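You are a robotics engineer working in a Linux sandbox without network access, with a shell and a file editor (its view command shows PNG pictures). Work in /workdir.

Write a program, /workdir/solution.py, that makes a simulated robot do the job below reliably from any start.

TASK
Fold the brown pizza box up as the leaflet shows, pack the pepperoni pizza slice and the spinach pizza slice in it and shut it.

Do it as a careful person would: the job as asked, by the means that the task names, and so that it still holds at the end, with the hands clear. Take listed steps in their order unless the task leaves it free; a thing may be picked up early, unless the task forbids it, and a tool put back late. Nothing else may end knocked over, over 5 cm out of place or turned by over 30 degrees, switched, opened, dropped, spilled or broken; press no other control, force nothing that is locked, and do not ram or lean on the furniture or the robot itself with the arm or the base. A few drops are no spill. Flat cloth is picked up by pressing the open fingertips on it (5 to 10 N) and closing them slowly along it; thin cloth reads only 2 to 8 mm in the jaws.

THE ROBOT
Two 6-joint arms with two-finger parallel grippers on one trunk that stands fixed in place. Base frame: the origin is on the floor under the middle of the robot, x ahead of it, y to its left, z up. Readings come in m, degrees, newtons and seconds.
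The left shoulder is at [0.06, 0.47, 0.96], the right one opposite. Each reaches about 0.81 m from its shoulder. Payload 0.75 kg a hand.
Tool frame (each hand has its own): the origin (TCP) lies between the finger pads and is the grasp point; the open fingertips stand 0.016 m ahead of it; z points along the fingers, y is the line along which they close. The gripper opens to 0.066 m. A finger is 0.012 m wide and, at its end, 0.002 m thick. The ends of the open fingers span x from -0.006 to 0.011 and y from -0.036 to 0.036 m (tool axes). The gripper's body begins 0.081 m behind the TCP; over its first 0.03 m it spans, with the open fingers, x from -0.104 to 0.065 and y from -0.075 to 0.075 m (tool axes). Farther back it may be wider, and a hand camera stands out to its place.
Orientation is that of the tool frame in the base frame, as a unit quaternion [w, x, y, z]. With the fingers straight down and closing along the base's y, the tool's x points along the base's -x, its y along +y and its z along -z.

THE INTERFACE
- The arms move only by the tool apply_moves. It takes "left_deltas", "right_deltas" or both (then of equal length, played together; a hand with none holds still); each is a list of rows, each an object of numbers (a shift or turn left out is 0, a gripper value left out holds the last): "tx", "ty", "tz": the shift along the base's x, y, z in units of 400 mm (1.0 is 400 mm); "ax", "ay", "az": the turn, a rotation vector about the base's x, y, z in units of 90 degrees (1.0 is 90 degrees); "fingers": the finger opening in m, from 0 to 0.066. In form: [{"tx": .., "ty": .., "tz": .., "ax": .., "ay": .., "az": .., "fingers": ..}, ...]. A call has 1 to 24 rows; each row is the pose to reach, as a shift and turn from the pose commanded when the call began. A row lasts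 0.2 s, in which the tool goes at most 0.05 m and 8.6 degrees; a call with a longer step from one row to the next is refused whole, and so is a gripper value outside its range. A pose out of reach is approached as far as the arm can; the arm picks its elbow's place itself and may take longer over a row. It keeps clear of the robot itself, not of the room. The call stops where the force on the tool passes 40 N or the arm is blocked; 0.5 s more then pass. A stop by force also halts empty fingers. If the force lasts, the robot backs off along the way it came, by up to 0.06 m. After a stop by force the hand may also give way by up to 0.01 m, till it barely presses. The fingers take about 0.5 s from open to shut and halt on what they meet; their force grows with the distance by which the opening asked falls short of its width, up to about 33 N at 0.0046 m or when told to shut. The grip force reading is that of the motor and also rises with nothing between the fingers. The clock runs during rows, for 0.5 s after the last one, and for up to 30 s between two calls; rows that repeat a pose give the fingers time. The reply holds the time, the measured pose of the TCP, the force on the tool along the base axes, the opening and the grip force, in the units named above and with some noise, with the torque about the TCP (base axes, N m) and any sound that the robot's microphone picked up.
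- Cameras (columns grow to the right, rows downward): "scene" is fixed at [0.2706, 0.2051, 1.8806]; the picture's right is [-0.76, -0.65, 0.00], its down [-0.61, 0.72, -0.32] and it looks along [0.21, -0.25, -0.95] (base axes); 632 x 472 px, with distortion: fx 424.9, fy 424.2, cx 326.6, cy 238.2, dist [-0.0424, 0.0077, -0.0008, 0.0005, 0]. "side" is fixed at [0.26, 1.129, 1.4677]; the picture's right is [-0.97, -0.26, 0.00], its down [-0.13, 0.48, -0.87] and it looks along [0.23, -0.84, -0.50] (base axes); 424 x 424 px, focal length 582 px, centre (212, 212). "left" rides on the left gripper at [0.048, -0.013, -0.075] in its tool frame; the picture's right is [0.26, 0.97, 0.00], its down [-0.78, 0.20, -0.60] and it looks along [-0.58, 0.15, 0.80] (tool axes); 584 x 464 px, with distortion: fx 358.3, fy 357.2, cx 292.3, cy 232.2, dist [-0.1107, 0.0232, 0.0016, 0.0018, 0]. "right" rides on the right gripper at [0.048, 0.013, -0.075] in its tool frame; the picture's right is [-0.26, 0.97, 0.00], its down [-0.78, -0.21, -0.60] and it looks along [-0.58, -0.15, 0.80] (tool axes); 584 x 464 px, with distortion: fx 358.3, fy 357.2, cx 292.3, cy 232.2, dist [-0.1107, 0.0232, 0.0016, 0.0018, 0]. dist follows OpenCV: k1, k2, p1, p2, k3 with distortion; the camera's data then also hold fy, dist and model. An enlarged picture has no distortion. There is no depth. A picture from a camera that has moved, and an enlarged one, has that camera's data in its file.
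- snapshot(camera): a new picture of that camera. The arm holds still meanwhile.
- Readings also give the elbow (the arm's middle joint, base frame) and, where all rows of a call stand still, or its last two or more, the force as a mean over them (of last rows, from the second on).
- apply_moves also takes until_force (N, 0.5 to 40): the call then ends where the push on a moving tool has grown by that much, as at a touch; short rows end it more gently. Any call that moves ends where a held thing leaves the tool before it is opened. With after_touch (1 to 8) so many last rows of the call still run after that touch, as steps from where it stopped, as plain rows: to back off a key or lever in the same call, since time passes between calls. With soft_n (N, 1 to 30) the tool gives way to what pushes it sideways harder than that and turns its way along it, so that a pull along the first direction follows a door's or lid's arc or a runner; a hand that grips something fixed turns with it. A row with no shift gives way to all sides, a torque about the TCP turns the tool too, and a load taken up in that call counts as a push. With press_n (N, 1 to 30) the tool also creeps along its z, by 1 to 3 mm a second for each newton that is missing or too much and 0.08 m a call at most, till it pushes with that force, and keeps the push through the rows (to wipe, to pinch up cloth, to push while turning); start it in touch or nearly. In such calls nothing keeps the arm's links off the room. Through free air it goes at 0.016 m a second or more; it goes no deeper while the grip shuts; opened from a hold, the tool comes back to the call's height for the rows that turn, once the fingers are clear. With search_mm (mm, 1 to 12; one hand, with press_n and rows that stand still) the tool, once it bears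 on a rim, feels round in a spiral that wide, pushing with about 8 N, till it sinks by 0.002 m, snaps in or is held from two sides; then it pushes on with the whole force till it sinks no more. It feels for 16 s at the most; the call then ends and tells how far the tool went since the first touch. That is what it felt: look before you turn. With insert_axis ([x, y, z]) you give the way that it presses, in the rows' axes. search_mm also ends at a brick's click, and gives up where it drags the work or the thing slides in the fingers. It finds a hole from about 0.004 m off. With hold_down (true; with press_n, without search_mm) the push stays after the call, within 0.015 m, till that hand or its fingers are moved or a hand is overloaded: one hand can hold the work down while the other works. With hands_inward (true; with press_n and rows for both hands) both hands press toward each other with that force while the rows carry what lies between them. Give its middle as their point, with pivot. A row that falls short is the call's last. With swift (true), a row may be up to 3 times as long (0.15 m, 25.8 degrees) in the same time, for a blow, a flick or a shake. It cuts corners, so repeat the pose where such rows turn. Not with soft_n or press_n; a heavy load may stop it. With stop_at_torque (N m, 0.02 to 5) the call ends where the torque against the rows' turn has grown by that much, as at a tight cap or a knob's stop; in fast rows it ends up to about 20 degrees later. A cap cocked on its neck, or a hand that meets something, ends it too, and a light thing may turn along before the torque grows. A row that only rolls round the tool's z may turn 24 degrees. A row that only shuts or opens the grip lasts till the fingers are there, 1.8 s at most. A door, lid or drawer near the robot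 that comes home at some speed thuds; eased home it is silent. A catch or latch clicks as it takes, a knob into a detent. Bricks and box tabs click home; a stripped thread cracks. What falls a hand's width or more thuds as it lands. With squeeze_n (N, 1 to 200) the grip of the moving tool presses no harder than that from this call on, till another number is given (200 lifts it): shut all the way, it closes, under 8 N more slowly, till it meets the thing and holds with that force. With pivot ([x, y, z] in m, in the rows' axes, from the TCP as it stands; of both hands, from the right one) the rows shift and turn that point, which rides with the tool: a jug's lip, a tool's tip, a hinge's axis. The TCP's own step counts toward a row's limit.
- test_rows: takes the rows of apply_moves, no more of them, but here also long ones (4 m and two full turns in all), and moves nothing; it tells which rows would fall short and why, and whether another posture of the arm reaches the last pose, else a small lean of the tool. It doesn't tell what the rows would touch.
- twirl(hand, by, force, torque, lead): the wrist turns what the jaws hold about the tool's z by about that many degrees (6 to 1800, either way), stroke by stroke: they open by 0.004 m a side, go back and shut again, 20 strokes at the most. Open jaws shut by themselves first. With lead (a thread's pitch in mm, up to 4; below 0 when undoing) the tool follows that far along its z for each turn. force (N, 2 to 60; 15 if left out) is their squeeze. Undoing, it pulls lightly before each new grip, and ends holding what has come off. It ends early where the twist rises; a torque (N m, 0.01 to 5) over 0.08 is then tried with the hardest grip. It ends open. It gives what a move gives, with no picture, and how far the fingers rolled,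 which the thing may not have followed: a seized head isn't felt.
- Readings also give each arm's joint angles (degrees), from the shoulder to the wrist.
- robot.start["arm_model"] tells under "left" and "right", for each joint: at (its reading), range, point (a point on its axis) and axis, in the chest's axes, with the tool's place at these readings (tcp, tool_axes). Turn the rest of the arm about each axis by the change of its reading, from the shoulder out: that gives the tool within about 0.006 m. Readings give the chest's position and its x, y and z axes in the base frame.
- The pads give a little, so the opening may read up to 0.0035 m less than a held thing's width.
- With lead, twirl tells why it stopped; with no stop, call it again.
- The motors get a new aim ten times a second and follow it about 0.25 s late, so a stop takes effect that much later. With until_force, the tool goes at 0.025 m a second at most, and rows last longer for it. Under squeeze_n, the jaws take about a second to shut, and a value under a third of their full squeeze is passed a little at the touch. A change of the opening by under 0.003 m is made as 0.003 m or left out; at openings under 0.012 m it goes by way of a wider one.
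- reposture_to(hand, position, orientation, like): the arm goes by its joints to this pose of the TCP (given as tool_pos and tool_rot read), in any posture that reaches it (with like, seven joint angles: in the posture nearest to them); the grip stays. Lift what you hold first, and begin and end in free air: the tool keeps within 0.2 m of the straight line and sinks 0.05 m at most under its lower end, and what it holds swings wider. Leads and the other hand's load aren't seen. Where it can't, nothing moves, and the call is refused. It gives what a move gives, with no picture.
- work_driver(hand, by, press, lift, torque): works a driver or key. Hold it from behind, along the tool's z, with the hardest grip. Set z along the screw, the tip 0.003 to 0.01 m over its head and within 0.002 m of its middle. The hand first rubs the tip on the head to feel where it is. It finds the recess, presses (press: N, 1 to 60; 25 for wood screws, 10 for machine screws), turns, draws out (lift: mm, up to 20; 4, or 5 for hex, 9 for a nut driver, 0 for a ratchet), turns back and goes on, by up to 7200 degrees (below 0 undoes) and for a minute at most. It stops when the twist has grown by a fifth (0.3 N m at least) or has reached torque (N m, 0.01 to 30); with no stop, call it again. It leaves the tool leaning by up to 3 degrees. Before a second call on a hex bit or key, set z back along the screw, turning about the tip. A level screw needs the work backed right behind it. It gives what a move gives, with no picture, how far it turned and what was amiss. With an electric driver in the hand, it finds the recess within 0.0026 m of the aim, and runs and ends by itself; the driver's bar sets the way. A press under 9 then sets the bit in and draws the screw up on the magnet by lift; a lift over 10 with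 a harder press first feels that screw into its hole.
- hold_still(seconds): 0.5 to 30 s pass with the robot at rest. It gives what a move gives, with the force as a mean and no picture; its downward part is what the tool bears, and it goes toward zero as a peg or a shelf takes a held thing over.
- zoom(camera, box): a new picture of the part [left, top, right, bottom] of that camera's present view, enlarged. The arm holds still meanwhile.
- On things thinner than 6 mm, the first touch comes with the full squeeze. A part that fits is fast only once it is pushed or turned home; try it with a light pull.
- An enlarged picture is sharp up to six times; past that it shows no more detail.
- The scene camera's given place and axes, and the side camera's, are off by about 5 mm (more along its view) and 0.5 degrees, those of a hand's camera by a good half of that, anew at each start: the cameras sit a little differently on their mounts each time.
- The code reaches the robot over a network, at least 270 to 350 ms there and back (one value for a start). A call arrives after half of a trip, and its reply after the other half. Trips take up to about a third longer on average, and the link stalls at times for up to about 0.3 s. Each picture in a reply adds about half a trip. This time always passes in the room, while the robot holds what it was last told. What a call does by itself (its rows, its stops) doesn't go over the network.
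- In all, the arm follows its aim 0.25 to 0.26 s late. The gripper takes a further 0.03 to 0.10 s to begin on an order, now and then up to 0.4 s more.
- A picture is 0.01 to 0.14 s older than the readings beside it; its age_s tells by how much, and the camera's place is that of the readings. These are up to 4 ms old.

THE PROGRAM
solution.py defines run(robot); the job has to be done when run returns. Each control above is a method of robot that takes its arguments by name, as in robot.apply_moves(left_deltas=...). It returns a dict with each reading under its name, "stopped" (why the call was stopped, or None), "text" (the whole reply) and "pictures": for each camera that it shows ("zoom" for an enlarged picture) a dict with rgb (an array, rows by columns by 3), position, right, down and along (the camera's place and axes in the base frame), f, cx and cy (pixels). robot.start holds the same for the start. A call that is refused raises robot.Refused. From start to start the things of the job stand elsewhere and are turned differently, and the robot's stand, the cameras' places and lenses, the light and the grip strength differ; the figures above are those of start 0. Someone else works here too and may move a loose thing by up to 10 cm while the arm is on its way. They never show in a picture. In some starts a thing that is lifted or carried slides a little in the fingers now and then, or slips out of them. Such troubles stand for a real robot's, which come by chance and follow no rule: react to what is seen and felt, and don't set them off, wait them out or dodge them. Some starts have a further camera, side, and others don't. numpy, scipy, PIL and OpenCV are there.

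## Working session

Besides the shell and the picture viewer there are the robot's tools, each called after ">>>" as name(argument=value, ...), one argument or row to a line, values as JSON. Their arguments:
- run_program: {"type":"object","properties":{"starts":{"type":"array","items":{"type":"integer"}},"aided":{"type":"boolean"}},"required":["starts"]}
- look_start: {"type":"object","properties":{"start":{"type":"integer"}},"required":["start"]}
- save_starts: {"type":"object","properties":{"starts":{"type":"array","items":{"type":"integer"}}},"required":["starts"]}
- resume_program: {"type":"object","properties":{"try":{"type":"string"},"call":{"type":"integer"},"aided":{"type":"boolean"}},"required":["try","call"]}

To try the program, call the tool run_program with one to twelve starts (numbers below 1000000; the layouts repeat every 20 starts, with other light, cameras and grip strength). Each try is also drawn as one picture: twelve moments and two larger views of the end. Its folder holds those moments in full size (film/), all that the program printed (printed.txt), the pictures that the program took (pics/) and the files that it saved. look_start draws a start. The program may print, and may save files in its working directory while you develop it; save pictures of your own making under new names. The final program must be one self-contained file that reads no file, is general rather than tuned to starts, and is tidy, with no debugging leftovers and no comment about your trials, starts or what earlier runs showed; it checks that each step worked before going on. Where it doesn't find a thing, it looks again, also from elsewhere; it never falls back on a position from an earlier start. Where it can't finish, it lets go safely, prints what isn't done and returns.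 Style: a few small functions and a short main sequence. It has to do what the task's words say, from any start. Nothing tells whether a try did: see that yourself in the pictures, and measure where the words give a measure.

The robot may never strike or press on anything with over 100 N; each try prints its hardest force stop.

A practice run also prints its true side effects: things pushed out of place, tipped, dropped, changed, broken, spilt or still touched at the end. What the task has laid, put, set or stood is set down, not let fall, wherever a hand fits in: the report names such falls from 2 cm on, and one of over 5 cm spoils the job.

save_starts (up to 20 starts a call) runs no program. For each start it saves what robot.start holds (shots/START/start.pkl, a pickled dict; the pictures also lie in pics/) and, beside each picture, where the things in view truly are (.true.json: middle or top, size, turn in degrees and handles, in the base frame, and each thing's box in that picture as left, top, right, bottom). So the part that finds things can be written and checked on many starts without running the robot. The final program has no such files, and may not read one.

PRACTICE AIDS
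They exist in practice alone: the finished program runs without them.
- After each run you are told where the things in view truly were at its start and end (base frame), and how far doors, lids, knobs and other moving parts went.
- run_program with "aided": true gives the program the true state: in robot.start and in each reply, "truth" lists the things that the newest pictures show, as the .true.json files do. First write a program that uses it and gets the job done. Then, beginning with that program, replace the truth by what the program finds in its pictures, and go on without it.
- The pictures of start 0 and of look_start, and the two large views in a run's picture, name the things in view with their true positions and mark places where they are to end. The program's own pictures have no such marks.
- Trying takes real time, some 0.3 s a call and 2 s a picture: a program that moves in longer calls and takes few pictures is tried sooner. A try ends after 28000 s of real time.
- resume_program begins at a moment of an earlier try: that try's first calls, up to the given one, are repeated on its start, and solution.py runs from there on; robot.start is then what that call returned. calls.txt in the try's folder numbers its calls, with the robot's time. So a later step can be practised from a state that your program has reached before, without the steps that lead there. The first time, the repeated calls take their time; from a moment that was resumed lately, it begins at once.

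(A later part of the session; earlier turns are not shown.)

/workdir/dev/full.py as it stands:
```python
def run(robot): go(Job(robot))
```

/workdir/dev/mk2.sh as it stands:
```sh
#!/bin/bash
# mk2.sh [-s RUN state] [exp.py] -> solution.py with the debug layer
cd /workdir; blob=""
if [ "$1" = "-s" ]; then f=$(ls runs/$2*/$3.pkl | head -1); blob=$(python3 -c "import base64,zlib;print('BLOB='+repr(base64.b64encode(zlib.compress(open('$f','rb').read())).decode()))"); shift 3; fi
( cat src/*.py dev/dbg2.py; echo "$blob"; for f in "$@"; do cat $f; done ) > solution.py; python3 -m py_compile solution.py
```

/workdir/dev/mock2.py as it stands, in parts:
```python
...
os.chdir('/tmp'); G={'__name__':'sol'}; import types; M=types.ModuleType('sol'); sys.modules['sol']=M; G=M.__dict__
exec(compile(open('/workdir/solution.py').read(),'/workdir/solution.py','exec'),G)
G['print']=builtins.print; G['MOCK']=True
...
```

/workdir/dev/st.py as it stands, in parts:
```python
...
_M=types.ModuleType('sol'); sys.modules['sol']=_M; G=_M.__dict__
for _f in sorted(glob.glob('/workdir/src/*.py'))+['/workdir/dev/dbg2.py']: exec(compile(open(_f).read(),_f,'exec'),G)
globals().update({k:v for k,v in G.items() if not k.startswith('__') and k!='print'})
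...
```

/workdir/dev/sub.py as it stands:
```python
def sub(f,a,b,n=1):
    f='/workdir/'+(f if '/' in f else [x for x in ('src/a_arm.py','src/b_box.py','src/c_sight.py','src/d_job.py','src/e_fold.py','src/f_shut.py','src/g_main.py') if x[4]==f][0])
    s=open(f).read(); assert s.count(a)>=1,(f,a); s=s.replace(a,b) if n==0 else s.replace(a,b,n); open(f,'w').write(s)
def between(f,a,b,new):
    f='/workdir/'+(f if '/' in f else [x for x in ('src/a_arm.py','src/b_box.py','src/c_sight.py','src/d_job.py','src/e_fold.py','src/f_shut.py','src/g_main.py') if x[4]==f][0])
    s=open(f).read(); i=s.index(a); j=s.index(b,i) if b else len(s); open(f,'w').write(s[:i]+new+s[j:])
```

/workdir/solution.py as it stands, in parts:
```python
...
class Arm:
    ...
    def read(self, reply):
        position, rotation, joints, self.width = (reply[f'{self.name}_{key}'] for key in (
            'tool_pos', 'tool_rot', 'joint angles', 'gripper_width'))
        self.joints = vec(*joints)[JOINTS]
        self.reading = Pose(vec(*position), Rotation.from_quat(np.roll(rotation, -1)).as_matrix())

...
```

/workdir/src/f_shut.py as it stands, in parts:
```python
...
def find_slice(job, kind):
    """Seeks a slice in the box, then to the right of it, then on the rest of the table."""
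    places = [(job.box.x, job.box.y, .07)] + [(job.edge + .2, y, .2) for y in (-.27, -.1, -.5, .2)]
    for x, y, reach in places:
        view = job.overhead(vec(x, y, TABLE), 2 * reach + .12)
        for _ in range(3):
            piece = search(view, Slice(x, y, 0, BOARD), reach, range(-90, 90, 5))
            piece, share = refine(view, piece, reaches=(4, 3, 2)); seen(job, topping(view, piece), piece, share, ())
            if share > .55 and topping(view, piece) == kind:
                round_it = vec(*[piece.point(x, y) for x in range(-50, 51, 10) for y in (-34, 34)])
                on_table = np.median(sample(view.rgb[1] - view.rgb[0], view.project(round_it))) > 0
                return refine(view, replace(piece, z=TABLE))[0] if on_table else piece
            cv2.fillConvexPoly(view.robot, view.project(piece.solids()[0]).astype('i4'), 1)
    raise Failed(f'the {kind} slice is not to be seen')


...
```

```bash
cd /workdir && cat dev/dbg2.py; ls runs | tail -15; nproc
```

```text
# ================= debug layer
import json, pickle, builtins, base64, zlib, time
np.set_printoptions(precision=3, suppress=True, linewidth=200)
_plain = set(); _log = open('log.txt', 'w'); _n = [0]; _last = {}
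def print(*a): builtins.print(*a, file=_log, flush=True)
def _key(n): return {'lid flap': 'flap'}.get(n, n).replace('lid wing', 'wing')
def truth(r): return {_key(t['name'].replace('brown pizza box ', '')): t for t in r.get('truth', [])}
def angles(r): return {n: t['now'] for n, t in truth(r).items() if 'now' in t}
def short(f): return ' '.join(f"{''.join(w[0] for w in n.split())}={v:.0f}" for n, v in sorted(f.items()) if abs(v) > 2)
_ask = Body.ask
def ask(self, control, **k):
    _n[0] += 1; r = _ask(self, control, **k)
    if 'left_tool_pos' in r: _last.update(r)
    _last['reply'] = r
    if r.get('stopped'): print('STOP', _n[0], r['stopped'])
    if 'heard' in r['text']: print('HEARD', _n[0], re.findall('heard:.*', r['text']))
    if control in ('apply_moves', 'reposture_to'):
        odd = [l for l in r['text'].splitlines() if l.strip() and not re.match(r'(t:|left_|right_|chest|truth|heard|stopped)', l)]
        odd = [l[:260] for l in odd if re.sub(r'[-0-9.]+', '', l)[:60] not in _plain]
        if odd: print('TEXT', _n[0], odd); _plain.update(re.sub(r'[-0-9.]+', '', l)[:60] for l in odd if not re.search('short|meet|reach|limit', l))
    return r
Body.ask = ask
def dzoom(job, cam, p, size):
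    pics = job.body.robot.start['pictures'] | _cams; cam = cam if cam in pics else 'scene'; pic = pics[cam]
    d = vec(*p) - pic['position']; z = d @ pic['along']
    u = pic['cx'] + pic['f'] * (d @ pic['right']) / z; v = pic['cy'] + pic['f'] * (d @ pic['down']) / z
    H, W = (424, 424) if cam == 'side' else (472, 632); w = min(pic['f'] * size / z / 2, W / 2); h = w * H / W
    u = np.clip(u, w, W - w); v = np.clip(v, h, H - h)
    return job.body.ask('zoom', camera=cam, box=[int(u - w), int(v - h), int(u + w), int(v + h)])
_cams = {}; _shown = {}
def mark(job, tag, *cams, at=(0, 0, 70), size=.4):
    r = dzoom(job, 'side', job.box.point(*at), size); t = truth(r); b = t.get('brown pizza box'); f = angles(r)
    new = {n: v for n, v in f.items() if abs(v - _shown.get(n, 0)) > 1.5}; _shown.update(new)
    hs = ' '.join(f"{h.name[0]}{((h.pose.p - h.aim.p) * 1000).round().astype(int)}F{vec(*_last.get(h.name + '_wrist_force', [0])).round().astype(int)}w{h.width * 1000:.0f}" for h in job.body.hands if abs(h.aim.p[1]) < .55)
    print(f'[{_n[0]}] {tag}:', short({n: v + 1e-9 for n, v in new.items()}), b and (b['centre'][:2], round(b['yaw'] % 360 - 360 * (b['yaw'] % 360 > 200) - 180), b['tilt']), hs)
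    if globals().get('JOINTLOG'): h = job.left; print('   q', h.q.round(1), 'sent-q', (h.solve(Pose(*h.true(h.q)[:2]), h.q) * 0 + (_ik(h, h.sent) - h.q)).round(2), 'meas-q', (h.joints - h.q).round(2), h.drift.round(1))
    for c in cams: job.body.ask('snapshot', camera=c) if c != 'scene' else dzoom(job, 'scene', job.box.point(*at), size)
    return t
def true_look(job):
    r = dzoom(job, 'scene', job.box.point(0, -60, 20), .8); t = truth(r); b = t.get('brown pizza box')
    if b: job.box = job.box.at(*b['centre'][:2], job.box.yaw + (b['yaw'] - job.box.yaw) % 360 - 180)
    return t
def save(job, name):
    robot, job.body.robot = job.body.robot, None
    def plain(o):
        if isinstance(o, (Job, Body, Hand, Pose, Thing, View)) or type(o).__name__ == 'Eyes':
            if id(o) not in seen: seen[id(o)] = None; seen[id(o)] = type(o).__name__, {k: plain(v) for k, v in o.__dict__.items() if not (isinstance(o, View) and k in ('rgb', 'green', 'robot'))}
            return {'ref': id(o)}
        if isinstance(o, (list, tuple)): return type(o)(plain(v) for v in o)
        if isinstance(o, dict): return {k: plain(v) for k, v in o.items()}
        return o
    seen = {}; root = plain(job); job.body.robot = robot
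    cams = {n: {k: v for k, v in p.items() if k != 'rgb'} for n, p in (robot.start['pictures'] | _cams).items()}
    pickle.dump((root, seen, cams), open(f'{name}.pkl', 'wb')); print('SAVED', name, 'at call', _n[0])
def restore(robot, blob):
    root, seen, cams = pickle.loads(zlib.decompress(base64.b64decode(blob))); _cams.update(cams)
    objs = {i: object.__new__(globals()[c]) for i, (c, _) in seen.items()}
    def real(o):
        if isinstance(o, dict): return objs[o['ref']] if list(o) == ['ref'] else {k: real(v) for k, v in o.items()}
        return type(o)(real(v) for v in o) if isinstance(o, (list, tuple)) else o
    for i, (_, d) in seen.items(): objs[i].__dict__.update(real(d))
    job = real(root); job.body.robot = robot; job.scene.size = vec(632, 472)
    return job
def _ik(h, pose):
    f, h.flaws = h.flaws, np.zeros(17); q = h.solve(pose, h.q); h.flaws = f; return h.q * np.nan if q is None else q
_looks = []
def seen(job, tag, thing, share, folds):
    r = _last['reply']; t = truth(r); s = ''
    if isinstance(thing, Box): b = t.get('brown pizza box'); s = b and f"d={(vec(thing.x, thing.y) - b['centre'][:2]).round(4) * 1000} {(thing.yaw - b['yaw']) % 360 - 180:.1f}"
    else:
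        c = [v for n, v in t.items() if 'slice' in n]
        if c: b = min(c, key=lambda v: np.hypot(v['centre'][0] - thing.x, v['centre'][1] - thing.y)); s = f"d={(vec(thing.x, thing.y) - b['centre'][:2]).round(4) * 1000} {(thing.yaw - b['yaw']) % 180 - 90:.1f}"
    f = angles(r); f['swing'] = f.get('lid', np.nan) + f.get('back wall', 39); fs = ' '.join(f"{p}={thing.swing:.0f}/{f.get(p, np.nan):.0f}" for p in folds)
    print(f'[{_n[0]}]   {tag} ({thing.x:.3f},{thing.y:.3f},{thing.yaw:.0f}) {share:.2f} {s} {fs}')
    pic = dict(list(r['pictures'].values())[0]); pic['rgb'] = cv2.imencode('.png', np.ascontiguousarray(pic['rgb']))[1]
    _looks.append(dict(n=_n[0], tag=tag, pic=pic, p=job.scene.p, Q=job.scene_turn, before=job.box.__dict__, after=thing.__dict__, share=share, folds=folds, truth=t))
def go(job, first=0, last=99, stop=False, restored=False):
    try:
        if not restored: attempt(job, survey); print('edge', job.edge)
        for i, (step, *details) in enumerate(STEPS[1:]):
            if first <= i <= last:
                save(job, f's{i}'); print('==', i, step.__name__, *details)
                step(job, *details) if stop else attempt(job, step, *details)
        job.park(); mark(job, 'end', 'scene')
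    except Failed as e:
        print('FAILED', e); mark(job, 'failed', 'scene')
    finally:
        pickle.dump(_looks, open('looks.pkl', 'wb'))
086_start29
087_start29
087_start36
088_start29
089_start27
090_start40
090_start41
090_start42
090_start43
090_start44
090_start45
090_start46
090_start47
090_start48
090_start49
2
```

```bash
cd /workdir && python3 - <<'E'
exec(open('dev/sub.py').read())
sub('f','if share > .55 and topping','if share > .62 and topping')
E
cat > dev/final.py <<'E'
# builds the final solution.py from src, without the debug calls
import re,glob,sys
s=''.join(open(f).read() for f in sorted(glob.glob('/workdir/src/*.py')))
s=re.sub(r"; (mark\(job|seen\((job|self)|print\('      ).*", "", s)
open(sys.argv[1] if len(sys.argv)>1 else '/workdir/solution.py','w').write(s)
E
python3 dev/final.py /tmp/final.py && grep -n "mark\|seen(\|print" /tmp/final.py; python3 -m pyflakes /tmp/final.py; dev/mk2.sh dev/full.py
```

```text
1252:            print(f'{step.__name__}: {failure}')
1270:            print('Not done:', ', '.join(' '.join([step.__name__, *details]) for step, *details in STEPS[done:]))
1272:    print('The box is folded, packed and shut.')
python3.13: No module named pyflakes
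```

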